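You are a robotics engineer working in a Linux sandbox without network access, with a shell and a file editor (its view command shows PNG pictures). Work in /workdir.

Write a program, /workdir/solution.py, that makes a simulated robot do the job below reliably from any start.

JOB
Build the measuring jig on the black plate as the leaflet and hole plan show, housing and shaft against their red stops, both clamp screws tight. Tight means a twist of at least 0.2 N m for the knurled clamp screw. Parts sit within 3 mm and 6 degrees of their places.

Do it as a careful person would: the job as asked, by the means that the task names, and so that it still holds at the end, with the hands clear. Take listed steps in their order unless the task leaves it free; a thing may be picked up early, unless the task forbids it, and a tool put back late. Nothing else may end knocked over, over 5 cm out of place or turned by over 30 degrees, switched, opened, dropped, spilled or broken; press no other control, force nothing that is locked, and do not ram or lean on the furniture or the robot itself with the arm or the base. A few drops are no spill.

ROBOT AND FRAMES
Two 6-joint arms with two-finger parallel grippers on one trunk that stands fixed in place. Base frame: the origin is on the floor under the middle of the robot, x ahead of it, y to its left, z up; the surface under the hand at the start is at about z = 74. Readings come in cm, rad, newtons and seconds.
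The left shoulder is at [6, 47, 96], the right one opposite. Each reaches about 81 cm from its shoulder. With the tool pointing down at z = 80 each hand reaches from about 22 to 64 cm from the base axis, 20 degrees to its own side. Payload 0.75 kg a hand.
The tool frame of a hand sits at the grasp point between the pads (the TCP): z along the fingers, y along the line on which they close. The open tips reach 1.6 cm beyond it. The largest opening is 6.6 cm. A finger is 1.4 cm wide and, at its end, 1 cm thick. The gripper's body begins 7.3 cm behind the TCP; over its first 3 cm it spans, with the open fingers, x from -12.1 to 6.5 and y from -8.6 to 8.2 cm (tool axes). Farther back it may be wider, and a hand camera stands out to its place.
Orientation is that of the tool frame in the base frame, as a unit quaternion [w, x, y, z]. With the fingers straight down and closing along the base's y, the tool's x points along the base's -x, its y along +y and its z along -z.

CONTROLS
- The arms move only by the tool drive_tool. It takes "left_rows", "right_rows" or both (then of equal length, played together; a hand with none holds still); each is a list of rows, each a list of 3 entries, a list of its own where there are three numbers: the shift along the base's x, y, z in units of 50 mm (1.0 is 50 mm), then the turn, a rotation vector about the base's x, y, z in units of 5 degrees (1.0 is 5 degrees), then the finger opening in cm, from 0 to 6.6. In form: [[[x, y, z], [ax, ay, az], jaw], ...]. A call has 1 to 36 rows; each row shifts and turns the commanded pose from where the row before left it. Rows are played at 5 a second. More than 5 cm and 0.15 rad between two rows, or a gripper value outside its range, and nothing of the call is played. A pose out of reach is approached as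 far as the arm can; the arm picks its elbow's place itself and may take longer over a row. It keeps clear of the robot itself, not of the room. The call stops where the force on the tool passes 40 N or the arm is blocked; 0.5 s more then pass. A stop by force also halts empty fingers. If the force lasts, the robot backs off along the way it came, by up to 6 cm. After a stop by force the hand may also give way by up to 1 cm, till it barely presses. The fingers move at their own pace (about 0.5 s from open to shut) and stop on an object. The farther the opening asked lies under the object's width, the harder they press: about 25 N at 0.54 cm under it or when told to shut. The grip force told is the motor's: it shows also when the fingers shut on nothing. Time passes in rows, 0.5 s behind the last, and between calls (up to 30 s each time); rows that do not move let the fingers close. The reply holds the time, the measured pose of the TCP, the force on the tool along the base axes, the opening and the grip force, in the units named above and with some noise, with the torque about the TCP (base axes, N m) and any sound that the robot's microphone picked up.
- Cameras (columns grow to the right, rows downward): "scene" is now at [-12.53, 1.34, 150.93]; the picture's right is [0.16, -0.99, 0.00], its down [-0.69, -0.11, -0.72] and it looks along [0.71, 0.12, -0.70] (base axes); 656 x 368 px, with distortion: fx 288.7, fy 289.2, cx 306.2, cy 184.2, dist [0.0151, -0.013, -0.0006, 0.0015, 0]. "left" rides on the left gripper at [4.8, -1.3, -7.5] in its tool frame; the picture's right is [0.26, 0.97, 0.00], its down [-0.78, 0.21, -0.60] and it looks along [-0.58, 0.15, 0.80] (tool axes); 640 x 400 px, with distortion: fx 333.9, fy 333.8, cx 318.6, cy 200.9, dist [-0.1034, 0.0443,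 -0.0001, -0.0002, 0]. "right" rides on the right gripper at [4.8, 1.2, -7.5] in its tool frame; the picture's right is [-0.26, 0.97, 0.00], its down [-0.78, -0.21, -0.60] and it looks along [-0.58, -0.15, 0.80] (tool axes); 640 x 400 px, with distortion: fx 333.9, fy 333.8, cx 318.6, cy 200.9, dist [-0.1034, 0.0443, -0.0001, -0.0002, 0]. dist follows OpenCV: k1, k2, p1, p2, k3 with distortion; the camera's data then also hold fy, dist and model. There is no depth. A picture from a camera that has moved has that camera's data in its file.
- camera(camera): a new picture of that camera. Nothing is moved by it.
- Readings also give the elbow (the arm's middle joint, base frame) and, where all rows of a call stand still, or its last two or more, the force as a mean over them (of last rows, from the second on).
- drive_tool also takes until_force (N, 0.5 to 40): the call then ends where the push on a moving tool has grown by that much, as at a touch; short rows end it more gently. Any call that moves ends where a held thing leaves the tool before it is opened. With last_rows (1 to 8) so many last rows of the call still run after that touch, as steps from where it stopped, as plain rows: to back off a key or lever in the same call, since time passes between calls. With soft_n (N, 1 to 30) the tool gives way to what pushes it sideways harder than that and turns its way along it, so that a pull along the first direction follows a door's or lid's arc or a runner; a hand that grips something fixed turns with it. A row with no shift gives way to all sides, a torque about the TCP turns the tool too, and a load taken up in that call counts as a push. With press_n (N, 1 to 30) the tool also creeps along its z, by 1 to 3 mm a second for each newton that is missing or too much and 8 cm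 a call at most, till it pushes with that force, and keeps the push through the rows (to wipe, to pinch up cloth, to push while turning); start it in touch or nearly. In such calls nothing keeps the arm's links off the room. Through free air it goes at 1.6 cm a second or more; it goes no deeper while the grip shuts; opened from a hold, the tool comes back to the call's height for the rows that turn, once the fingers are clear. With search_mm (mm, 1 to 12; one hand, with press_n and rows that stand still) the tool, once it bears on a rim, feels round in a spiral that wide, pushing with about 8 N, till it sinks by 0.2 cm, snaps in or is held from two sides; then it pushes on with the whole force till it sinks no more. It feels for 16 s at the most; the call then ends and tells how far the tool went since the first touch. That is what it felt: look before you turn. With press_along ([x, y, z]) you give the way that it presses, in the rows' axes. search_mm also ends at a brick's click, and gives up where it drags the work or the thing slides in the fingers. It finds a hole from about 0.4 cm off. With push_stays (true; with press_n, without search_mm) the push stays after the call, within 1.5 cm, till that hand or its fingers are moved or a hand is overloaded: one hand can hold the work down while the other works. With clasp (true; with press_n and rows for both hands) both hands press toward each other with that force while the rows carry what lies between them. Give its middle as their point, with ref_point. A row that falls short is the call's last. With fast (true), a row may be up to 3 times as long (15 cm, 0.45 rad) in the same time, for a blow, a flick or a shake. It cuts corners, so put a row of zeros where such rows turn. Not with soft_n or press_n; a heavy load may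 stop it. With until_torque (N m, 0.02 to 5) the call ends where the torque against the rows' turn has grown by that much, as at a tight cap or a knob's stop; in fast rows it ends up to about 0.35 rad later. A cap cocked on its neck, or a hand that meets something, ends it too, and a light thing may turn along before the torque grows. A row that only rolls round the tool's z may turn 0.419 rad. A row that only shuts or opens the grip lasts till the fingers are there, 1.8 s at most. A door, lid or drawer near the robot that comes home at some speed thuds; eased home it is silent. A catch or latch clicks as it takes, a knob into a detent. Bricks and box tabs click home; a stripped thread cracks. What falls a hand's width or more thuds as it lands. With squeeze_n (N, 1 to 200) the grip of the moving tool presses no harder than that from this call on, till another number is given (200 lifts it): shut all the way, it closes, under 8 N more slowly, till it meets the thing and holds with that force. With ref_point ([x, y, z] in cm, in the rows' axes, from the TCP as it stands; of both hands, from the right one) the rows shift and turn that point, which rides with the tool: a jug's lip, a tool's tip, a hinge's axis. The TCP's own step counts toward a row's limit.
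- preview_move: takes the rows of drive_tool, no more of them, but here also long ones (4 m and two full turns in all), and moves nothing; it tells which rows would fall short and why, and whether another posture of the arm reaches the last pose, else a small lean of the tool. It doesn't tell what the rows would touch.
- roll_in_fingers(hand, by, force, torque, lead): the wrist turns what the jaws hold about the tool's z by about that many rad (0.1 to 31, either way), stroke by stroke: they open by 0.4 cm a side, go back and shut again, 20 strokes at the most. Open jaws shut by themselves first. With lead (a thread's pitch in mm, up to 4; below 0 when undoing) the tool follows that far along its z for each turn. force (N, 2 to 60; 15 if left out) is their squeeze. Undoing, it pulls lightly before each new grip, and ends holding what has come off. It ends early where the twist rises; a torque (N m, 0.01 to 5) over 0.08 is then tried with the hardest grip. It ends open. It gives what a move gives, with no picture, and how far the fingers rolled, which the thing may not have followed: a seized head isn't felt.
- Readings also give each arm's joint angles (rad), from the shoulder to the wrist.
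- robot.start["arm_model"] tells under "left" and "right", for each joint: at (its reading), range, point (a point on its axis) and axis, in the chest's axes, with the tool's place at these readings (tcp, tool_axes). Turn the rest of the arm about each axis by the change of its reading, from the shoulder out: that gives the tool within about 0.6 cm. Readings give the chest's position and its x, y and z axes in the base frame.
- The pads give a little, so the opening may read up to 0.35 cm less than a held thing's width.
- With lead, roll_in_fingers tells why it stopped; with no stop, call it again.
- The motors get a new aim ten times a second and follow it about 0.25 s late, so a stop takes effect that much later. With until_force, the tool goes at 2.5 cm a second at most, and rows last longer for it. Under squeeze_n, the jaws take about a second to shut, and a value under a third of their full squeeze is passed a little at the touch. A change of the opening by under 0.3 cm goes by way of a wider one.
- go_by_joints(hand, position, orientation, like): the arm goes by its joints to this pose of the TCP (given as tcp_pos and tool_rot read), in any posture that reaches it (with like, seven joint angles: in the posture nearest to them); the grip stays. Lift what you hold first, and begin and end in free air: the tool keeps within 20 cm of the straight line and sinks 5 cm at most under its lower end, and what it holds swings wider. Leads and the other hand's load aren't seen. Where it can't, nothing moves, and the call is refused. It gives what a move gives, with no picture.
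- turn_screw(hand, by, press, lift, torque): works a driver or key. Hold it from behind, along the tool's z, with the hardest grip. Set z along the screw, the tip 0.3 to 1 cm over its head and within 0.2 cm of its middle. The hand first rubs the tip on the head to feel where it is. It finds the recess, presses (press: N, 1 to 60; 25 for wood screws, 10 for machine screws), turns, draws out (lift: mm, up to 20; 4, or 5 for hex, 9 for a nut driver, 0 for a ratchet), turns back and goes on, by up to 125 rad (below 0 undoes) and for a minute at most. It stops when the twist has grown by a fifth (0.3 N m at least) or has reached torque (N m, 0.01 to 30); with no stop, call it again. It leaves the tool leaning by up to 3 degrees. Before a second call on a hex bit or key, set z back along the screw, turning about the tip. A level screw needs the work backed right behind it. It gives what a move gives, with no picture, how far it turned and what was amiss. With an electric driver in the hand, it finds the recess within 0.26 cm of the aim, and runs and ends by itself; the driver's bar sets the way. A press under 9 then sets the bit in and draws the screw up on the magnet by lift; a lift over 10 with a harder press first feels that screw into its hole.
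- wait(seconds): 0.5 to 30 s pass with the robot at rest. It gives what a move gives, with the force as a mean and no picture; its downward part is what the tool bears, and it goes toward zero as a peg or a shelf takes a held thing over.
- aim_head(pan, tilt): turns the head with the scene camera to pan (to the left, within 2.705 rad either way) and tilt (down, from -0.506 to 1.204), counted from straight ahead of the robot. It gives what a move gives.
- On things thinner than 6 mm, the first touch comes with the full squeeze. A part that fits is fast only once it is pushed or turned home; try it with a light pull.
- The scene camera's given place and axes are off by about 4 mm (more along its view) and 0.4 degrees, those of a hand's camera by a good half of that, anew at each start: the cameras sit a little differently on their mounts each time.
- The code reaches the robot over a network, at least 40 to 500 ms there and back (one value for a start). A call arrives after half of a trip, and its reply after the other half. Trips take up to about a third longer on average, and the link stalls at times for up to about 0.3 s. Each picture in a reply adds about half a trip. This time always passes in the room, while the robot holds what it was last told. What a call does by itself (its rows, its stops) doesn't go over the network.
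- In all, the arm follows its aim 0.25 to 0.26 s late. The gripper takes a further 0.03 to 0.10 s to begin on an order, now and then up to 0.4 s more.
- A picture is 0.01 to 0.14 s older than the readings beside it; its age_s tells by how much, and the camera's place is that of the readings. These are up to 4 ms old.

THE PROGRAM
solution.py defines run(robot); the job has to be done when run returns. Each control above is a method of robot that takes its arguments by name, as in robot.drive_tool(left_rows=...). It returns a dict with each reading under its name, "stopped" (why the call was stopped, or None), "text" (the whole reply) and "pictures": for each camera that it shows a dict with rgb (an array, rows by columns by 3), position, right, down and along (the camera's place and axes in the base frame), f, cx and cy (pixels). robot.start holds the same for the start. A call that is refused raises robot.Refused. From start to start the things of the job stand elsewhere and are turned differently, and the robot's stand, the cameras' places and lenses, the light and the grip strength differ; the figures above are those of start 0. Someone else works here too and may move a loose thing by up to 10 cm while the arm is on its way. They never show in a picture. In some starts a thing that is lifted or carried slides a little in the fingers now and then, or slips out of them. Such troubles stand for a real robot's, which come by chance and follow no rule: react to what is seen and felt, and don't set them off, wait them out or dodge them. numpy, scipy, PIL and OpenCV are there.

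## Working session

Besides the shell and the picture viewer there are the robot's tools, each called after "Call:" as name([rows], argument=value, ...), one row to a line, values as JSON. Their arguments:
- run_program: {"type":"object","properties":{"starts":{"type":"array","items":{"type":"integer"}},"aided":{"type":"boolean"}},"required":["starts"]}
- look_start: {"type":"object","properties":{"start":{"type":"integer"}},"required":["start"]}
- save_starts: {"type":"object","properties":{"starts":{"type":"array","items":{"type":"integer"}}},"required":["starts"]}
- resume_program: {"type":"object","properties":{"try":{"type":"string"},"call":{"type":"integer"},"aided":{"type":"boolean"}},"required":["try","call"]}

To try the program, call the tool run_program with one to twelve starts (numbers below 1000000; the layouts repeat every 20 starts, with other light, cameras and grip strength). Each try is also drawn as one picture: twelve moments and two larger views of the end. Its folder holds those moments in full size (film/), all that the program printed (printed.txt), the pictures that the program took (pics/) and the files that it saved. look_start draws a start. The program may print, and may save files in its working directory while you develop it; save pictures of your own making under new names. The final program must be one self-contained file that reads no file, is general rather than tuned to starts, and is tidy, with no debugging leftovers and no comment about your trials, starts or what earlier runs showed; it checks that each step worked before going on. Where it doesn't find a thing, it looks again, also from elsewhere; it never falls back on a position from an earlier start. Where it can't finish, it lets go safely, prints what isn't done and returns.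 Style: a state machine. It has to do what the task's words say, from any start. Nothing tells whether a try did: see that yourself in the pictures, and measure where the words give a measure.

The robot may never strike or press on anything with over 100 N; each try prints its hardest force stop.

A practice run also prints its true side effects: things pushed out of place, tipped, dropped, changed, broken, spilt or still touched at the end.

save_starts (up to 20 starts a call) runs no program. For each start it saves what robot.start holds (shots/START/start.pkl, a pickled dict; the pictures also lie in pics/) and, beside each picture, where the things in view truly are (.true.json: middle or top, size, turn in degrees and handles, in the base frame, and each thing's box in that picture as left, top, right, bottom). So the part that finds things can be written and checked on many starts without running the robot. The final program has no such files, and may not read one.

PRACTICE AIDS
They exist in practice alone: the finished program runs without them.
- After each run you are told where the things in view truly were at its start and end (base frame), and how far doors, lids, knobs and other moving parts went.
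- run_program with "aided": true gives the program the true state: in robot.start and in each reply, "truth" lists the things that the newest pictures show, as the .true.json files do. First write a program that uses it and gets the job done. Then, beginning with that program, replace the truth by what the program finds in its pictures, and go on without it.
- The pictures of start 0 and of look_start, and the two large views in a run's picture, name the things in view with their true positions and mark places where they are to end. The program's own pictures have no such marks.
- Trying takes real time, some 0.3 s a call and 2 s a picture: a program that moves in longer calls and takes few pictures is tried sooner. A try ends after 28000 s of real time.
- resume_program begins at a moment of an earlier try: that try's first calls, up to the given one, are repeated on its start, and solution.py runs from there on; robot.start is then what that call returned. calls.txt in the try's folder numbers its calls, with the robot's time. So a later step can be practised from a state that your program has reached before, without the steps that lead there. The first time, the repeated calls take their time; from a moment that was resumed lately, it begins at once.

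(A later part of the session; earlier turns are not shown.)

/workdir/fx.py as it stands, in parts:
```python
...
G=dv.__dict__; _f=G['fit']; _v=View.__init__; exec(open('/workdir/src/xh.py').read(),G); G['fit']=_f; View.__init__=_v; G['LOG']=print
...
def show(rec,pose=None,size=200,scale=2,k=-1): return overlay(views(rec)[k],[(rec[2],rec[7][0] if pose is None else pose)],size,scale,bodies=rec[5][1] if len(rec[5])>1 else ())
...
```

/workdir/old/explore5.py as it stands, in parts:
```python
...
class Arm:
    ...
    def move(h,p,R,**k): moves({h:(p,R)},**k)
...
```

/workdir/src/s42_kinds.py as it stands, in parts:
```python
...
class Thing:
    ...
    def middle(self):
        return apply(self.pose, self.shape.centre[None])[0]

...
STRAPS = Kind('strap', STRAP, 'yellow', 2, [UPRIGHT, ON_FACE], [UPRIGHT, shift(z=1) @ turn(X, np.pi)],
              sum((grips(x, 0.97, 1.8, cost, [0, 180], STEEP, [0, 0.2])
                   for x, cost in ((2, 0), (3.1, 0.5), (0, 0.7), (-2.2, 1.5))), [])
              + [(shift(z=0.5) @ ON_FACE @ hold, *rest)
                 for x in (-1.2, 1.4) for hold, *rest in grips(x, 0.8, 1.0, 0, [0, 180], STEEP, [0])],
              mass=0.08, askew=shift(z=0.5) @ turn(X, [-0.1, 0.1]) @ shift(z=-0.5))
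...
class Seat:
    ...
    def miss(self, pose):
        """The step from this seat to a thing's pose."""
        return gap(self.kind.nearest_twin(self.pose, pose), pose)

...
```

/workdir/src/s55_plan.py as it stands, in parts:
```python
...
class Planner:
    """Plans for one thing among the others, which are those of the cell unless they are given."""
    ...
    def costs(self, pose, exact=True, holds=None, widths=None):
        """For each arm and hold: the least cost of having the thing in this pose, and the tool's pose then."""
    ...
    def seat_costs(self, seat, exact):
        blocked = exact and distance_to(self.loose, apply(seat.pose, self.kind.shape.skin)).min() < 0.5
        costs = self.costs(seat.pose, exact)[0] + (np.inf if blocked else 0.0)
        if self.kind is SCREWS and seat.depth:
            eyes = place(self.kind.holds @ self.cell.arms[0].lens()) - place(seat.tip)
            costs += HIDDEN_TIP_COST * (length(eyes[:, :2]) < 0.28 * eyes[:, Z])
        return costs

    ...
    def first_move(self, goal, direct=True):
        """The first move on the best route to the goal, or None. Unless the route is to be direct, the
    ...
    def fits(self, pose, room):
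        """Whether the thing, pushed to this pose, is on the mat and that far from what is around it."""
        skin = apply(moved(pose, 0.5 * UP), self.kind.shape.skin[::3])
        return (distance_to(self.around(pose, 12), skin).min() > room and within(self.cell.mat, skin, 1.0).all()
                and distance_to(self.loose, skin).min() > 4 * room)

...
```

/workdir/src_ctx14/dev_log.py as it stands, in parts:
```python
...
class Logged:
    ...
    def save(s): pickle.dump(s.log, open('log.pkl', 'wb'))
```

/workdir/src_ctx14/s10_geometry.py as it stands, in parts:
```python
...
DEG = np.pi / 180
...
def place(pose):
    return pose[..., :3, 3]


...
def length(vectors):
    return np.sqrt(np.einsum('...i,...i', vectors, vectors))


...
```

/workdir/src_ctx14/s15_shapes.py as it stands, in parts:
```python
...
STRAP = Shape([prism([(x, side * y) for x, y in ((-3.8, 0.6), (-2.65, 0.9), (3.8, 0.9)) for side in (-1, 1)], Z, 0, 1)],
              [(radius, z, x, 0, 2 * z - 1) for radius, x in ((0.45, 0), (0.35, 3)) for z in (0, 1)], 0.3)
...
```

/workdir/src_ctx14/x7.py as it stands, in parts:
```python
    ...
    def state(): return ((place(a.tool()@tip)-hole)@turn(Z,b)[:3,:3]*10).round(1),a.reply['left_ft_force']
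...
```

```bash
cd /workdir; export OPENBLAS_NUM_THREADS=1; cat > t.py <<'E'
from tp import *
for run,n,n2 in [('025_start102',1425,1454),('025_start102',1454,1482),('025_start102',324,353),('025_start110',716,743),('025_start110',743,772)]:
    j=state(run,n); c=j.cell; j2=state(run,n2)
    seat=[s for s in G['FULL_JIG'] if s.kind is STRAPS][0]
    th=min([t for t in c.things if t.kind is STRAPS],key=lambda t:length(t.middle()-j2.move.thing.middle()))
    P=Planner(c,th); m=P.first_move(seat)
    goal=P.seat_costs(seat,True)
    print(run,n,'goal holds',[(a,h,round(goal[a,h],1)) for a,h in zip(*np.nonzero(np.isfinite(goal)))])
    sc=P.costs(m.seat.pose)[0]
    print('  planned stop',place(m.seat.pose),np.arctan2(m.seat.pose[1,0],m.seat.pose[0,0])/DEG,[(a,h,round(sc[a,h],1)) for a,h in zip(*np.nonzero(np.isfinite(goal+sc)))])
    th2=j2.move.thing; P2=Planner(j2.cell,th2); s2=P2.costs(th2.pose)[0]; s3=P2.costs(th2.pose,False)[0]
    print('  came to',place(th2.pose),j2.move.seat.miss(th2.pose)*[10,10,10,57,57,57],[(a,h,round(s2[a,h],1),round(s3[a,h],1)) for a,h in zip(*np.nonzero(np.isfinite(goal)))])
E
timeout 300 python3 -u t.py 2>&1 | sed 's/np.int64//g; s/np.float64//g' | cut -c1-400; cat src/s50_cell.py
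```

```text
025_start102 1425 goal holds [((1), (16), (4.3)), ((1), (17), (4.3)), ((1), (18), (2.5)), ((1), (19), (2.4)), ((1), (20), (2.6)), ((1), (21), (2.5)), ((1), (22), (2.9)), ((1), (23), (2.8)), ((1), (24), (4.6)), ((1), (25), (4.6)), ((1), (26), (4.4)), ((1), (27), (4.4)), ((1), (60), (4.2)), ((1), (61), (4.2)), ((1), (62), (2.3)), ((1), (63), (2.2)), ((1), (64), (2.4)), ((1), (65), (2.4)), ((1), (66)
  planned stop [-10. -45.  -2.] 59.99999999999999 [((1), (17), (1.6)), ((1), (19), (1.9)), ((1), (23), (2.2)), ((1), (25), (1.9)), ((1), (27), (1.6)), ((1), (61), (1.6)), ((1), (63), (1.9)), ((1), (67), (2.2)), ((1), (69), (1.9)), ((1), (71), (1.6)), ((1), (111), (2.2)), ((1), (113), (1.9)), ((1), (155), (2.2))]
  came to [ -9.82 -45.07  -2.21] [ 1.84 -0.71 -2.12 -0.01 -0.02  0.34] [((1), (16), (inf), (1.8)), ((1), (17), (inf), (1.8)), ((1), (18), (inf), (2.0)), ((1), (19), (inf), (2.0)), ((1), (20), (inf), (2.3)), ((1), (21), (inf), (2.3)), ((1), (22), (inf), (2.3)), ((1), (23), (inf), (2.3)), ((1), (24), (inf), (2.0)), ((1), (25), (inf), (2.0)), ((1), (26), (inf), (1.8)), ((1), (27), (inf), (1.8)), ((1)
025_start102 1454 goal holds [((1), (16), (4.3)), ((1), (17), (4.3)), ((1), (18), (2.5)), ((1), (19), (2.4)), ((1), (20), (2.6)), ((1), (21), (2.5)), ((1), (22), (2.9)), ((1), (23), (2.8)), ((1), (24), (4.6)), ((1), (25), (4.6)), ((1), (26), (4.4)), ((1), (27), (4.4)), ((1), (60), (4.2)), ((1), (61), (4.2)), ((1), (62), (2.3)), ((1), (63), (2.2)), ((1), (64), (2.4)), ((1), (65), (2.4)), ((1), (66)
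  planned stop [-10. -45.  -2.] 29.999999999999996 [((1), (17), (1.6)), ((1), (19), (1.9)), ((1), (23), (2.9)), ((1), (25), (2.3)), ((1), (27), (2.0)), ((1), (61), (1.6)), ((1), (63), (2.1)), ((1), (67), (3.4)), ((1), (69), (2.4)), ((1), (71), (2.0)), ((1), (111), (2.6)), ((1), (113), (2.3)), ((1), (155), (2.6))]
  came to [ -9.93 -45.07  -2.21] [ 0.66 -0.68 -2.09 -0.03 -0.02 -0.47] [((1), (16), (inf), (1.7)), ((1), (17), (inf), (1.7)), ((1), (18), (inf), (2.0)), ((1), (19), (inf), (2.0)), ((1), (20), (inf), (2.8)), ((1), (21), (inf), (2.8)), ((1), (22), (inf), (3.0)), ((1), (23), (inf), (3.1)), ((1), (24), (inf), (2.4)), ((1), (25), (inf), (2.4)), ((1), (26), (inf), (2.2)), ((1), (27), (inf), (2.2)), ((1)
025_start102 324 goal holds [((1), (16), (4.3)), ((1), (17), (4.3)), ((1), (18), (2.4)), ((1), (19), (2.4)), ((1), (20), (2.6)), ((1), (21), (2.5)), ((1), (22), (2.9)), ((1), (23), (2.8)), ((1), (24), (4.6)), ((1), (25), (4.6)), ((1), (26), (4.4)), ((1), (27), (4.4)), ((1), (60), (4.2)), ((1), (61), (4.2)), ((1), (62), (2.3)), ((1), (63), (2.2)), ((1), (64), (2.4)), ((1), (65), (2.4)), ((1), (66),
  planned stop [-11. -41.  -2.] 29.999999999999996 [((1), (17), (1.6)), ((1), (23), (3.0)), ((1), (25), (2.5)), ((1), (27), (2.3)), ((1), (61), (1.6)), ((1), (63), (2.0)), ((1), (67), (4.0)), ((1), (69), (2.5)), ((1), (71), (2.2)), ((1), (111), (2.8)), ((1), (113), (2.6)), ((1), (155), (2.8))]
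  came to [-10.95 -41.08  -2.21] [ 0.49 -0.76 -2.07 -0.03 -0.02 -0.36] [((1), (16), (inf), (1.7)), ((1), (17), (inf), (1.7)), ((1), (18), (inf), (2.0)), ((1), (19), (inf), (2.0)), ((1), (20), (inf), (2.6)), ((1), (21), (inf), (2.7)), ((1), (22), (inf), (3.1)), ((1), (23), (inf), (3.1)), ((1), (24), (inf), (2.6)), ((1), (25), (inf), (2.6)), ((1), (26), (inf), (2.4)), ((1), (27), (inf), (2.4)), ((1)
025_start110 716 goal holds [((1), (18), (4.7)), ((1), (19), (4.7)), ((1), (20), (2.8)), ((1), (21), (2.7)), ((1), (22), (3.1)), ((1), (23), (3.1)), ((1), (24), (4.9)), ((1), (25), (4.8)), ((1), (60), (4.5)), ((1), (61), (4.4)), ((1), (62), (4.5)), ((1), (63), (4.5)), ((1), (64), (2.6)), ((1), (65), (2.5)), ((1), (66), (2.8)), ((1), (67), (2.8)), ((1), (68), (4.7)), ((1), (69), (4.6)), ((1), (70),
  planned stop [-15. -24.  -2.] -30.00000000000003 [((1), (19), (1.9)), ((1), (23), (2.2)), ((1), (25), (1.9)), ((1), (61), (1.6)), ((1), (63), (1.9)), ((1), (67), (2.2)), ((1), (69), (1.9)), ((1), (71), (1.6)), ((1), (111), (2.2))]
  came to [-15.05 -24.12  -2.17] [-0.46 -1.22 -1.66  0.04  0.01  0.08] [((1), (18), (inf), (2.0)), ((1), (19), (inf), (2.0)), ((1), (20), (inf), (2.3)), ((1), (21), (inf), (2.3)), ((1), (22), (inf), (2.3)), ((1), (23), (inf), (2.3)), ((1), (24), (inf), (2.0)), ((1), (25), (inf), (2.0)), ((1), (60), (inf), (1.8)), ((1), (61), (inf), (1.8)), ((1), (62), (inf), (2.0)), ((1), (63), (inf), (2.0)), ((1)
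025_start110 743 goal holds [((1), (18), (4.7)), ((1), (19), (4.7)), ((1), (20), (2.8)), ((1), (21), (2.7)), ((1), (22), (3.1)), ((1), (23), (3.1)), ((1), (24), (4.9)), ((1), (25), (4.8)), ((1), (60), (4.5)), ((1), (61), (4.4)), ((1), (62), (4.5)), ((1), (63), (4.5)), ((1), (64), (2.6)), ((1), (65), (2.5)), ((1), (66), (2.8)), ((1), (67), (2.8)), ((1), (68), (4.7)), ((1), (69), (4.6)), ((1), (70),
  planned stop [-13. -32.  -2.] -30.00000000000003 [((1), (23), (2.3)), ((1), (25), (2.0)), ((1), (61), (1.6)), ((1), (67), (2.3)), ((1), (69), (2.0)), ((1), (71), (1.7)), ((1), (111), (2.4))]
  came to [-12.96 -32.11  -2.12] [ 0.38 -1.08 -1.2   0.04  0.01  0.51] [((1), (18), (inf), (2.0)), ((1), (19), (inf), (2.0)), ((1), (20), (inf), (2.3)), ((1), (21), (inf), (2.3)), ((1), (22), (inf), (2.5)), ((1), (23), (inf), (2.5)), ((1), (24), (inf), (2.2)), ((1), (25), (inf), (2.2)), ((1), (60), (inf), (1.7)), ((1), (61), (inf), (1.7)), ((1), (62), (inf), (2.0)), ((1), (63), (inf), (2.0)), ((1)


# ---------------------------------------------------------------------------------------------
# The robot among the things: safe ways and good places to look from
# ---------------------------------------------------------------------------------------------

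TABLE_HEIGHT = 74.0
SKY, STRETCHED = 9.0, 0.75
PARKED = np.array([0.0, -0.15, 2.1, 0.0, 1.19, 0.0])


def headings():
    """Orientations of the tool to look with, for an arm that reaches out along x."""
    angles = np.vstack([grid([0], [0], np.arange(0, 360, 40)),
                        grid([0, -50, 50, -100, 100], [22, 42], np.arange(0, 360, 40))]) * DEG
    return turn(Z, angles[:, 0]) @ turn(Y, -angles[:, 1]) @ FINGERS_DOWN @ turn(Z, angles[:, 2] + angles[:, 0])


HEADINGS = headings()


def within_limits(joints, margin=0.0):
    return ((joints >= JOINT_LOW + margin) & (joints <= JOINT_HIGH - margin)).all(-1)


def joint_path(arm, stations):
    """Readings from one station to the next, a row apart; slower toward the end."""
    path = []
    for start, end in zip(stations[:-1], stations[1:]):
        probe = arm.tool(np.linspace(start, end, 6))
        steps = gap(probe[:-1], probe[1:])
        count = max(length(steps[:, :3]).sum() / 3.8, length(steps[:, 3:]).sum() / 0.125, np.abs(end - start).max() / 0.15)
        path += list(np.linspace(start, end, int(count) + 2)[1:])
    before = path[-2] if len(path) > 1 else stations[0]
    return np.array(path[:-1] + [0.3 * before + 0.7 * path[-1], path[-1]])


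class Cell:
    """Only one arm is out at a time; the other is parked over its own side of the table."""

    def __init__(self, robot):
        self.robot = robot
        self.arms = [Arm(robot, side) for side in ('left', 'right')]
        for arm in self.arms:
            arm.base = shift(z=TABLE - TABLE_HEIGHT)
        self.calibration, self.working = None, None
        self.sheets, self.things, self.views = [], [], []
        self.mat, self.seen_mat, self.lost = None, PLATE.corners[:, :2], None
        self.failures = []

    @contextlib.contextmanager
    def trying(self, tool):
        """A setback in this block leaves the pose of the tool among the failures."""
        self.failures.append(tool)
        yield
        self.failures.pop()

    def regret(self, tools):
        """A cost for poses of the tool like those in which steps have failed."""
        counts = np.zeros(len(tools), int)
        for failed in self.failures:
            counts += np.abs((tools - failed) * [5, 5, 5, 1]).max((1, 2)) < 1
        return np.array([0, 4, 12, np.inf])[np.minimum(counts, 3)]

    def bodies(self, but=None):
        return bodies_of(thing for thing in self.things if thing is not but)

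    def walls(self, arm):
        """What stands higher than the work."""
        base = self.arms[0].base
        bodies = [(SHEET, pose) for pose in self.sheets] + [(DECK, base)]
        bodies += [(TURRET, base @ one.shoulder) for one in self.arms]
        return bodies + [(PARKED_ARM, base @ one.shoulder) for one in self.arms if one is not arm]

    def outline(self, arm):
        """Points of the hand and of what it holds, and the room that they need."""
        points, needs = hand_points(arm.opening)
        if arm.held is None:
            return points, needs
        skin = apply(arm.grip, arm.held.shape.skin[::3])
        return np.vstack([points, skin]), np.r_[needs, np.full(len(skin), 0.1)]

    def lowest(self, arm, tool):
        """Height of the lowest point of the hand and of what it holds."""
        return apply(tool, self.outline(arm)[0])[..., Z].min(-1)

    def way_up(self, arm, tool, height):
        """Readings from this pose till the hand is that high: straight up, or else from the shoulder."""
        missing = max(height - self.lowest(arm, tool), 0)
        lifts = np.linspace(0, missing, int(missing / 1.5) + 2)[1:]
        path = arm.joints_for(shift(z=lifts) @ tool)
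        if within_limits(path, -0.05).all():
            return path
        return arm.joints_for(tool) - np.outer(lifts / 40, np.arange(6) == UPPER_JOINT)

    def rise(self, arm):
        """Lift the hand above the work."""
        if self.lowest(arm, arm.tool()) < SKY - 1:
            arm.insist(arm.follow(self.way_up(arm, arm.tool(), SKY), learn=False) or not arm.reply['stopped'])

    def travel(self, arm, goal):
        """Go to these readings through the free air above the work. With the elbow stretched, the
        friction in the joints can read as a great force; the way is then taken up again."""
        if self.working not in (None, arm):
            self.park(self.working)
        self.working = arm
        for _ in range(4):
            self.rise(arm)
            arm.find_aim()
            arrived = arm.follow(self.free_way(arm, goal))
            if arrived or arm.joints[ELBOW] > STRETCHED or not arm.held:
                break
        arm.insist(arrived)

    def free_way(self, arm, goal):
        points, needs = self.outline(arm)
        ends = np.array([arm.joints, goal])
        raised, folded = ends - [0, 0.17, 0, 0, 0, 0], ends.copy()
        folded[:, 1:3] = PARKED[1:3] - [0.1, 0.2]
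        ways = []
        for vias in ([], raised[:1], raised[1:], raised, folded[:1], folded[1:], folded):
            path = joint_path(arm, [ends[0], *vias, goal])
            room = clearance(arm.tool(np.vstack([ends[0], path])), points, needs + 1.5, self.walls(arm), SKY - 2.5)
            ways.append((min(room.min() - min(room[0], room[-1], 0) + 0.4, 0), -len(ways), path))
            if ways[-1][0] == 0:
                break
        shortfall, _, path = max(ways, key=lambda way: way[:2])
        if shortfall < -1.2:
            raise Setback('no free way for the %s arm' % arm.side)
        return path

    def park(self, arm):
        self.working = arm
        arm.trim = np.zeros(6)
        self.travel(arm, PARKED)
        self.working = None

    def draw_back(self):
        """From the start poses: fold each arm toward its own shoulder first, then swing it out."""
        for arm in self.arms:
            arm.find_aim()
            arm.follow(joint_path(arm, [arm.joints, np.r_[arm.joints[0], PARKED[1:]] - [0, 0.05, 0.1, 0, 0, 0]]), learn=False)
        for arm in self.arms:
            self.park(arm)

    def head_view(self, base):
        picture = self.robot.camera(camera='scene')['pictures']['scene']
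        return View(picture, base @ camera_pose(picture))

    def find_work(self):
        """Find the plate, the sheets and the mat with the head camera, make the plate the world, and
        calibrate both arms on it."""
        for pan, tilt in ((0, 0.8), (0.3, 0.72), (-0.3, 0.72), (0, 0.6), (0, 0.95)):
            self.robot.aim_head(pan=pan, tilt=tilt)
            view = self.head_view(np.eye(4))
            plate = find_plate(view, TABLE_HEIGHT)
            sheets = [] if plate is None else find_sheets(view, plate)
            if len(sheets) == 2:
                break
        else:
            raise Setback('the plate and its sheets do not show')
        self.calibration, self.views = Calibration(self.arms, inverse(plate)), []
        for arm in self.arms:
            self.sheets = [arm.base @ sheet for sheet in sheets]
            self.calibrate(arm)
        view.pose = arm.base @ view.pose
        self.sheets, self.mat = [arm.base @ sheet for sheet in sheets], mat_outline(bare_mat([view]), self.seen_mat)

    def viewpoints(self, arm, targets, distance, margin=0.0):
        """Readings from which the hand's camera looks down at one of the targets from about that far."""
        away = targets - place(arm.foot(arm.base, arm.errors))
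        tools = (turn(Z, np.arctan2(away[:, Y], away[:, X]))[:, None] @ HEADINGS).reshape(-1, 4, 4)
        cameras = tools @ arm.lens()
        along = cameras[:, :3, Z]
        tools[:, :3, 3] = np.repeat(targets, len(HEADINGS), 0) - distance * along - place(cameras)
        points, needs = (values[::4] for values in hand_points(FULL_OPENING))
        lowest = tools[:, Z, 3] + (tools[:, Z, :3] @ points.T).min(1)
        tools[:, :3, 3] += along * (np.maximum(SKY + margin - lowest, 0) / np.minimum(along[:, Z], -0.1))[:, None]
        joints = arm.joints_for(tools)
        good = within_limits(joints, 0.1) & (along[:, Z] < -0.55)
        good[good] = clearance(tools[good], points, needs + 2 + margin, self.walls(arm), -np.inf) > 0
        return joints[good]

    def sights(self, arm, tools, spots, opening=FULL_OPENING):
        """For each pose of the tool and each spot: how well the spot shows, and the direction to it."""
        local = apply(inverse(tools), spots)
        camera = Camera(self.robot.start['pictures'][arm.side], arm.lens())
        seen = camera.inside(camera.pixels(local), 25)
        seen[seen] = ~hidden(finger_bodies(np.eye(4), opening), place(camera.pose), local[seen], 0.3)
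        sight = spots - place(tools @ camera.pose)[:, None]
        return seen * np.minimum((22 / length(sight)) ** 2, 1.5) * ramp(-unit(sight)[..., Z], 0.35, 0.65), unit(sight)

    def look_from(self, arm, joints):
        self.travel(arm, joints)
        arm.set_jaw(FULL_OPENING, 1 if arm.opening > FULL_OPENING - 0.3 else 4)
        return HandView(arm)

    def sight_plate(self, view):
        """Add the view to the calibration if it shows the plate's rings."""
        settled = self.calibration.count(view.arm) >= 3
        guess = view.pose if settled else guess_from_lattice(view)
        found = None if guess is None else pose_from_rings(view, guess, PLAIN_HOLES, (1.0, 0.05), 8)
        if found is not None:
            self.calibration.add(view.arm, *found[:2])
            for one in self.views + [view]:
                one.update()

    def calibrate(self, arm, wanted=5):
        """Look at the plate from postures that differ as much as they can."""
        taken = []
        while self.calibration.count(arm) < wanted:
            if len(taken) == 3 * wanted:
                raise Setback('the %s camera does not find the holes of the plate' % arm.side)
            rough = self.calibration.count(arm) < 2
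            joints = self.viewpoints(arm, grid([-2, 2], [-4, 0, 4], [0]), 25 if rough else 20, 6 if rough else 1)
            quality = self.sights(arm, arm.tool(joints), PLAIN_HOLES)[0].sum(1)
            merit = np.minimum(quality / quality.max(), 1.0 if rough else 0.65) * 6 - 0.25 * length(joints - arm.joints)
            if taken:
                merit += np.minimum(length((joints[:, None] - taken) * [2, 2, 2, 1.5, 1.5, 0.7]).min(1), 2.0)
            taken.append(joints[merit.argmax()])
            view = self.look_from(arm, taken[-1])
            self.sight_plate(view)
            self.views.append(view)

    def plan_views(self, spots, count, interest=1.0, seen=1.0, arms=None, distance=27.0):
        """The (arm, readings) that add most to what the views so far, where `seen`, show of these spots."""
        spaced = np.unique((spots / 10).round(), axis=0, return_index=True)[1]
        targets = spots[spaced] if len(spots) > 20 else spots.mean(0)[None]
        targets = targets + RANDOM.normal(size=targets.shape) * [1, 1, 0]
        choices = [(arm, self.viewpoints(arm, targets, distance)) for arm in arms or self.arms]
        choices = [(arm, joints[::len(joints) // 500 + 1]) for arm, joints in choices if len(joints)]
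        if not choices:
            raise Setback('there is no place to look from')
        weights, ways = map(np.concatenate, zip(*[self.sights(arm, arm.tool(joints), spots) for arm, joints in choices]))
        choices = [(arm, one) for arm, joints in choices for one in joints]
        ease = np.array([(1.0 if self.working in (None, arm) else 0.8) / (1 + 0.03 * np.abs(one[3:] - PARKED[3:]).sum())
                         for arm, one in choices])
        known = np.tile(0.08 * np.eye(3), (len(spots), 1, 1))

        def learn(weight, way):
            known[:] += weight[:, None, None] * (np.eye(3) - way[:, :, None] * way[:, None, :])

        for view in self.views:
            weight, way = self.sights(view.arm, view.tool[None], spots)
            learn(weight[0] * seen, way[0])
        chosen = []
        for _ in range(count):
            doubt = np.linalg.inv(known)
            along_sight = np.einsum('csi,sij,csj->cs', ways, doubt, ways, optimize=True)
            gains = np.log1p(weights * (np.trace(doubt, 0, 1, 2) - along_sight))
            best = ((gains * interest).sum(1) * ease).argmax()
            learn(weights[best], ways[best])
            chosen.append(choices[best])
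        return sorted(chosen, key=lambda choice: (choice[0] is not self.working, choice[0].side, abs(choice[1][0])))

    def open_mat(self, step):
        """Points over the mat, a little beyond its seen edges, that lie before the sheets and in reach."""
        spots = grid(np.arange(-40, 50, step), np.arange(-80, 80, step), [TABLE + 1])
        good = within(self.mat, spots, -1)
        good &= np.min([length(spots - place(arm.base @ arm.shoulder)) for arm in self.arms], 0) < 78
        for sheet in self.sheets:
            local = apply(inverse(sheet), spots)
            good &= (local[:, X] < -1) | ((np.abs(local[:, Y]) > 22) & (local[:, X] < 4))
        return spots[good]

    def glance(self, spots):
        """How much each spot calls for a closer look, judged by the head camera."""
        if self.working:
            self.park(self.working)
        view = self.head_view(self.arms[0].base)
        clues = Clues(view, self.mat, self.walls(None), 1.0)
        for shape, pose in self.bodies():
            clues.explain(shape, pose, 'grey')
        around = (spots[:, None] + grid(*[np.linspace(-2, 2, 9)] * 2, [0])).reshape(-1, 3)
        weight, bare = clues.weigh(around, 'mat')[0], seen_as(view, table_cover(view))(around)
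        clear = weight * (hidden(self.bodies(), place(view.pose), around, 1.0) == 0) > 0
        strange = ((bare < 0.5) * clear).reshape(len(spots), -1).sum(1)
        return 0.02 + 0.25 * (1 - clear.reshape(len(spots), -1).mean(1)) + np.interp(strange, [0, 4, 50, 81], [0, 1, 1, 0.3])

    def forget(self, thing):
        """The thing has to be found anew; most likely it is near where it was."""
        self.things.remove(thing)
        self.lost = thing

    def lacking(self, kinds):
        return [kind for kind in kinds if sum(thing.kind is kind for thing in self.things) < kind.count]

    def search(self, kinds, near=None, rounds=6):
        """Look until all things of these kinds are known: first around a place, if one is given, then
        everywhere, and every other time from new sides at what shows but isn't recognised."""
        doubts = []
        for attempt in range(rounds):
            spots, centre, reach = self.open_mat(3.5), np.zeros(2), np.array([45.0, 75.0])
            if near is not None and attempt < 2:
                spots, centre, reach = spots[length(spots[:, :2] - near[:2]) < 13], near[:2], 18.0
                interest, count = 1 / (1 + (length(spots[:, :2] - centre) / 7) ** 2), 2
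            else:
                interest, count = self.glance(spots), 3 + attempt if self.things else 10
            doubts = doubts[:3] if attempt % 2 else []
            doubtful = np.any([length(spots[:, :2] - doubt) < 3 for doubt in doubts] + [np.zeros(len(spots), bool)], 0)
            plan = self.plan_views(spots, count, interest + 2 * doubtful, 1 - 0.8 * doubtful, distance=24 if doubts else 27)
            self.views += [self.look_from(arm, joints) for arm, joints in plan]
            if not self.things:
                bare = bare_mat(self.views)
                self.sheets = [settle_sheet(sheet, bare) for sheet in self.sheets]
            self.seen_mat = mat_outline(bare_mat(self.views), self.seen_mat)
            clues = [Clues(view, self.seen_mat, self.walls(view.arm)) for view in self.views]
            found, doubts = find_things(clues, self.things, centre, reach)
            self.things += found
            LOG('search', attempt, len(self.views), [kind.name for kind in self.lacking(kinds)], np.array(doubts[:4]).round().tolist())
            if not self.lacking(kinds):
                return
        raise Setback('not found: ' + ', '.join(kind.name for kind in self.lacking(kinds)))
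```

```bash
cd /workdir; export OPENBLAS_NUM_THREADS=1; cat > t.py <<'E'
from tp import *
ims=[]
for run,a,b in [('025_start106',1737,1744),('025_start116',1951,1958),('025_start119',233,240)]:
    F=[r for r in fits(run) if a<=r[1]<=b and r[2] is STRAP]
    F=[r for r in F if len(r[4])==2]
    best=max(F,key=lambda r:r[7][1]); sq=F[-2]
    for r in (best,sq):
        print(run,r[1],'%.2f %.1f'%r[7][1:],r[7][0][2,:3].round(2),place(r[7][0]))
    ims+=[show(best,size=170,scale=2,k=0),show(best,size=170,scale=2,k=1),show(sq,size=170,scale=2,k=1)]
save(ims,3)
E
timeout 300 python3 -u t.py; grep -n "STRAP" -B1 -A6 src/s15_shapes.py; cat src/s35_fit.py; grep -n "def clearance" -A22 src/*.py | cut -d- -f3-
```

```text
025_start106 1744 0.98 33.6 [-0.01  0.99  0.15] [-15.44 -18.2   -1.35]
025_start106 1744 0.97 32.3 [ 0.   -0.99  0.15] [-15.45 -18.04  -1.38]
025_start116 1958 0.84 37.1 [-0.   -1.    0.01] [ -0.62 -30.06  -1.26]
025_start116 1958 0.83 38.8 [-0.  1.  0.] [ -0.71 -29.97  -1.34]
025_start119 240 0.96 32.9 [ 0.   -1.    0.05] [ -6.43 -50.03  -1.18]
025_start119 240 0.83 41.1 [-0.  1.  0.] [ -6.45 -50.19  -1.18]
108-SHAFT = Shape([rod(0.8, -5.03, 5.03), rod(1.2, -1.3, 1.3)], spacing=0.35)
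109:STRAP = Shape([prism([(x, side * y) for x, y in ((-3.8, 0.6), (-2.65, 0.9), (3.8, 0.9)) for side in (-1, 1)], Z, 0, 1)],
110-              [(radius, z, x, 0, 2 * z - 1) for radius, x in ((0.45, 0), (0.35, 3)) for z in (0, 1)], 0.3)
111-SCREW = Shape([lathe((0.31, -4.97), (0.37, -4.9), (0.37, 0)), rod(0.78, 0, 0.9),
112-               lathe((1.17, 0.9), (1.29, 1.02), (1.29, 2.1))])
113-
114-# What stays where it is. The plate's origin is on its top, that of the others on the table.
115-TABLE = -2.0


# ---------------------------------------------------------------------------------------------
# Fitting shapes to the edges in pictures
# ---------------------------------------------------------------------------------------------

def ramp(values, low, high):
    return np.clip((values - low) / (high - low), 0, 1)


def hidden(bodies, eye, points, grow=0.05):
    """Which points have one of the (shape, pose) bodies between them and the eye."""
    covered = np.zeros(len(points), bool)
    for shape, pose in bodies:
        local = apply(inverse(pose), np.vstack([eye, points]))
        sight = local[1:] - local[0]
        nearest = np.clip(sight @ (shape.centre - local[0]) / (sight * sight).sum(1), 0, 1)
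        near = length(local[0] + nearest[:, None] * sight - shape.centre) < shape.radius + grow
        if near.any():
            covered[near] |= shape.entry(local[0], sight[near], grow) < 1 - (3 * grow + 0.1) / length(sight[near])
    return covered


class View(Camera):
    """A picture; `fingers` are the bodies of the hand that took it, and `slack` is how far (cm) the
    picture may be out of line with others."""

    def __init__(self, picture, pose, fingers=(), slack=0.04):
        super().__init__(picture, pose)
        self.rgb, self.fingers, self.slack = picture['rgb'], list(fingers), slack
        self.grey = cv2.cvtColor(self.rgb, cv2.COLOR_RGB2GRAY).astype(np.float32)
        self.smooth = cv2.GaussianBlur(self.rgb.astype(np.float32), (0, 0), 0.7)

    def shows(self, points, bodies=(), margin=3):
        seen = self.inside(self.pixels(points), margin)
        seen[seen] = ~(hidden(self.fingers, place(self.pose), points[seen], 0.1)
                       | hidden(bodies, place(self.pose), points[seen]))
        return seen

    def contrast(self, profiles):
        """Strength of the steps along colour profiles; a change of hue counts more than one of shade."""
        mean = profiles.mean(-2, keepdims=True) + 12
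        steps = (profiles[..., 2:, :] - profiles[..., :-2, :]) / length(mean)[..., None]
        shade = (steps * unit(mean)).sum(-1)
        return np.sqrt(shade ** 2 + 6 * np.maximum((steps * steps).sum(-1) - shade ** 2, 0))


class HandView(View):
    """A picture from a hand's camera. It follows later changes of the arm's calibration."""

    def __init__(self, arm):
        self.picture = arm.robot.camera(camera=arm.side)['pictures'][arm.side]
        arm.joints = backward(inverse(arm.shoulder) @ camera_pose(self.picture) @ inverse(arm.mount))
        self.arm, self.joints, self.opening = arm, arm.joints, arm.opening
        super().__init__(self.picture, np.eye(4))
        self.update()

    def update(self):
        self.tool = self.arm.tool(self.joints)
        self.pose, self.fingers = self.tool @ self.arm.lens(), finger_bodies(self.tool, self.opening)


class Edges:
    """The edge points of a posed shape that one view shows."""

    def __init__(self, view, shape, pose, bodies):
        index, across, outline = shape.edges(apply(inverse(pose), place(view.pose)[None])[0])
        seen = view.shows(apply(pose, shape.points[index]), bodies)
        index, self.view, self.outline = index[seen], view, outline[seen]
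        self.points, self.across = shape.points[index], across[seen]
        sight = unit(apply(pose, self.points) - place(view.pose))
        self.lengths = shape.lengths[index] * length(np.cross(shape.tangents[index] @ pose[:3, :3].T, sight))
        self.weights = self.lengths * np.where(self.outline, 1.0, 0.5)
        self.offset = np.zeros(3)

    def search(self, pose, reach):
        """For each point: where it is, the way across, how far that way (cm) the likeliest edge
        lies, that edge's strength from 0 to 1, and the size of a pixel."""
        points, across = apply(pose, self.points) + self.offset, self.across @ pose[:3, :3].T
        pixels = self.view.pixels(points)
        way = (self.view.pixels(points + 0.01 * across) - pixels) / 0.01
        pixel = 1 / np.maximum(length(way), 1e-3)
        way *= pixel[:, None]
        spread = max(reach / np.median(pixel), 1.3)
        steps = np.arange(-int(2 * spread) - 2, int(2 * spread) + 3)
        line = pixels[:, None] + steps[:, None] * way[:, None]
        sideways = way[:, None, ::-1] * [1.5, -1.5]
        profiles = sample(self.view.smooth, np.array([line - sideways, line, line + sideways]))
        strength = self.view.contrast(profiles.mean(0))
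        middle = strength[:, 1:-1]
        peaks = (middle >= strength[:, :-2]) & (middle > strength[:, 2:])
        merit = peaks * middle / (middle + 0.15) * np.exp(-0.5 * (steps[2:-2] / spread) ** 2)
        best, rows = merit.argmax(1), np.arange(len(points))
        found = steps[best + 2] + peak_offset(*(strength[rows, best + k] for k in range(3)))
        return points, across, found * pixel, ramp(middle[rows, best], 0.03, 0.14) * peaks[rows, best], pixel


def fit(shape, pose, views, spread, bodies=(), reaches=(0.3, 0.2, 0.12, 0.07, 0.05), pivot=None):
    """Move the pose onto the edges in the views, within `spread` (3 cm, 3 rad; outer axes) of where the
    shape's pivot is. Returns the pose, the share of its edges that are there, and their length."""
    middle = shift(*(shape.centre if pivot is None else pivot))
    prior = pose @ middle
    offsets = np.zeros((len(views), 3))
    for stage, reach in enumerate(reaches):
        if stage % 2 == 0:
            sets = [Edges(view, shape, pose, bodies) for view in views]
        rates, misses, weights, sizes = [], [], [], []
        for k, edges in enumerate(sets):
            if len(edges.points):
                edges.offset = offsets[k]
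                points, across, found, strength, pixel = edges.search(pose, reach)
                rate = np.zeros((len(points), 6 + offsets.size))
                rate[:, :6] = np.c_[across, np.cross(points - place(pose @ middle), across)]
                rate[:, 6 + 3 * k:9 + 3 * k] = across
                rates.append(rate), misses.append(found), sizes.append(np.hypot(0.02, 0.45 * pixel))
                weights.append(np.c_[edges.weights, strength])
        if not rates:
            return pose, 0.0, 0.0
        rates, misses, sizes = np.vstack(rates), np.hstack(misses), np.hstack(sizes)
        weights, strength = np.vstack(weights).T
        stiffness = 1 / np.r_[spread, np.repeat([view.slack for view in views], 3)] ** 2
        pull = np.r_[gap(pose @ middle, prior), -offsets.ravel()]
        step = np.zeros(len(pull))
        for scale in (1.0, 0.6, 0.4, 0.4):
            outlying = ((misses - rates @ step) / np.maximum(scale * reach, 1.3 * sizes)) ** 2
            trust = weights * strength / sizes ** 2 / (1 + outlying) ** 2
            step = np.linalg.solve(rates.T * trust @ rates + np.diag(stiffness),
                                   rates.T @ (trust * misses) + stiffness * pull)
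        pose = nudged(pose @ middle, step[:6]) @ inverse(middle)
        offsets += step[6:].reshape(-1, 3)
    support = strength * np.exp(-0.5 * ((misses - rates @ step) / (2 * sizes)) ** 2)
    return pose, (weights @ support) / weights.sum(), weights.sum()
src/s15_shapes.py:165:def clearance(poses, points, needs, bodies, floor=TABLE, enough=1.0):
    """For each pose: how much more room than they need its points have, up to `enough`."""
    if len(poses) > 300:
        return np.concatenate([clearance(some, points, needs, bodies, floor, enough) for some in batches(poses, 300)])
    world, needs = apply(poses, points), np.broadcast_to(needs, len(points))
    room = np.minimum(world[..., Z] - floor - needs, enough)
    for shape, pose in bodies:
        corners = apply(pose, shape.corners)
        low, high = corners.min(0) - enough - 1, corners.max(0) + enough + 1
        i, j = np.nonzero((world[..., Z] < high[Z]) & (world[..., Y] > low[Y]) & (world[..., Y] < high[Y]))
        near = (world[i, j, X] > low[X]) & (world[i, j, X] < high[X])
        i, j = i[near], j[near]
        room[i, j] = np.minimum(room[i, j], shape.distance(apply(inverse(pose), world[i, j])) - needs[j])
    return room.min(-1)
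```

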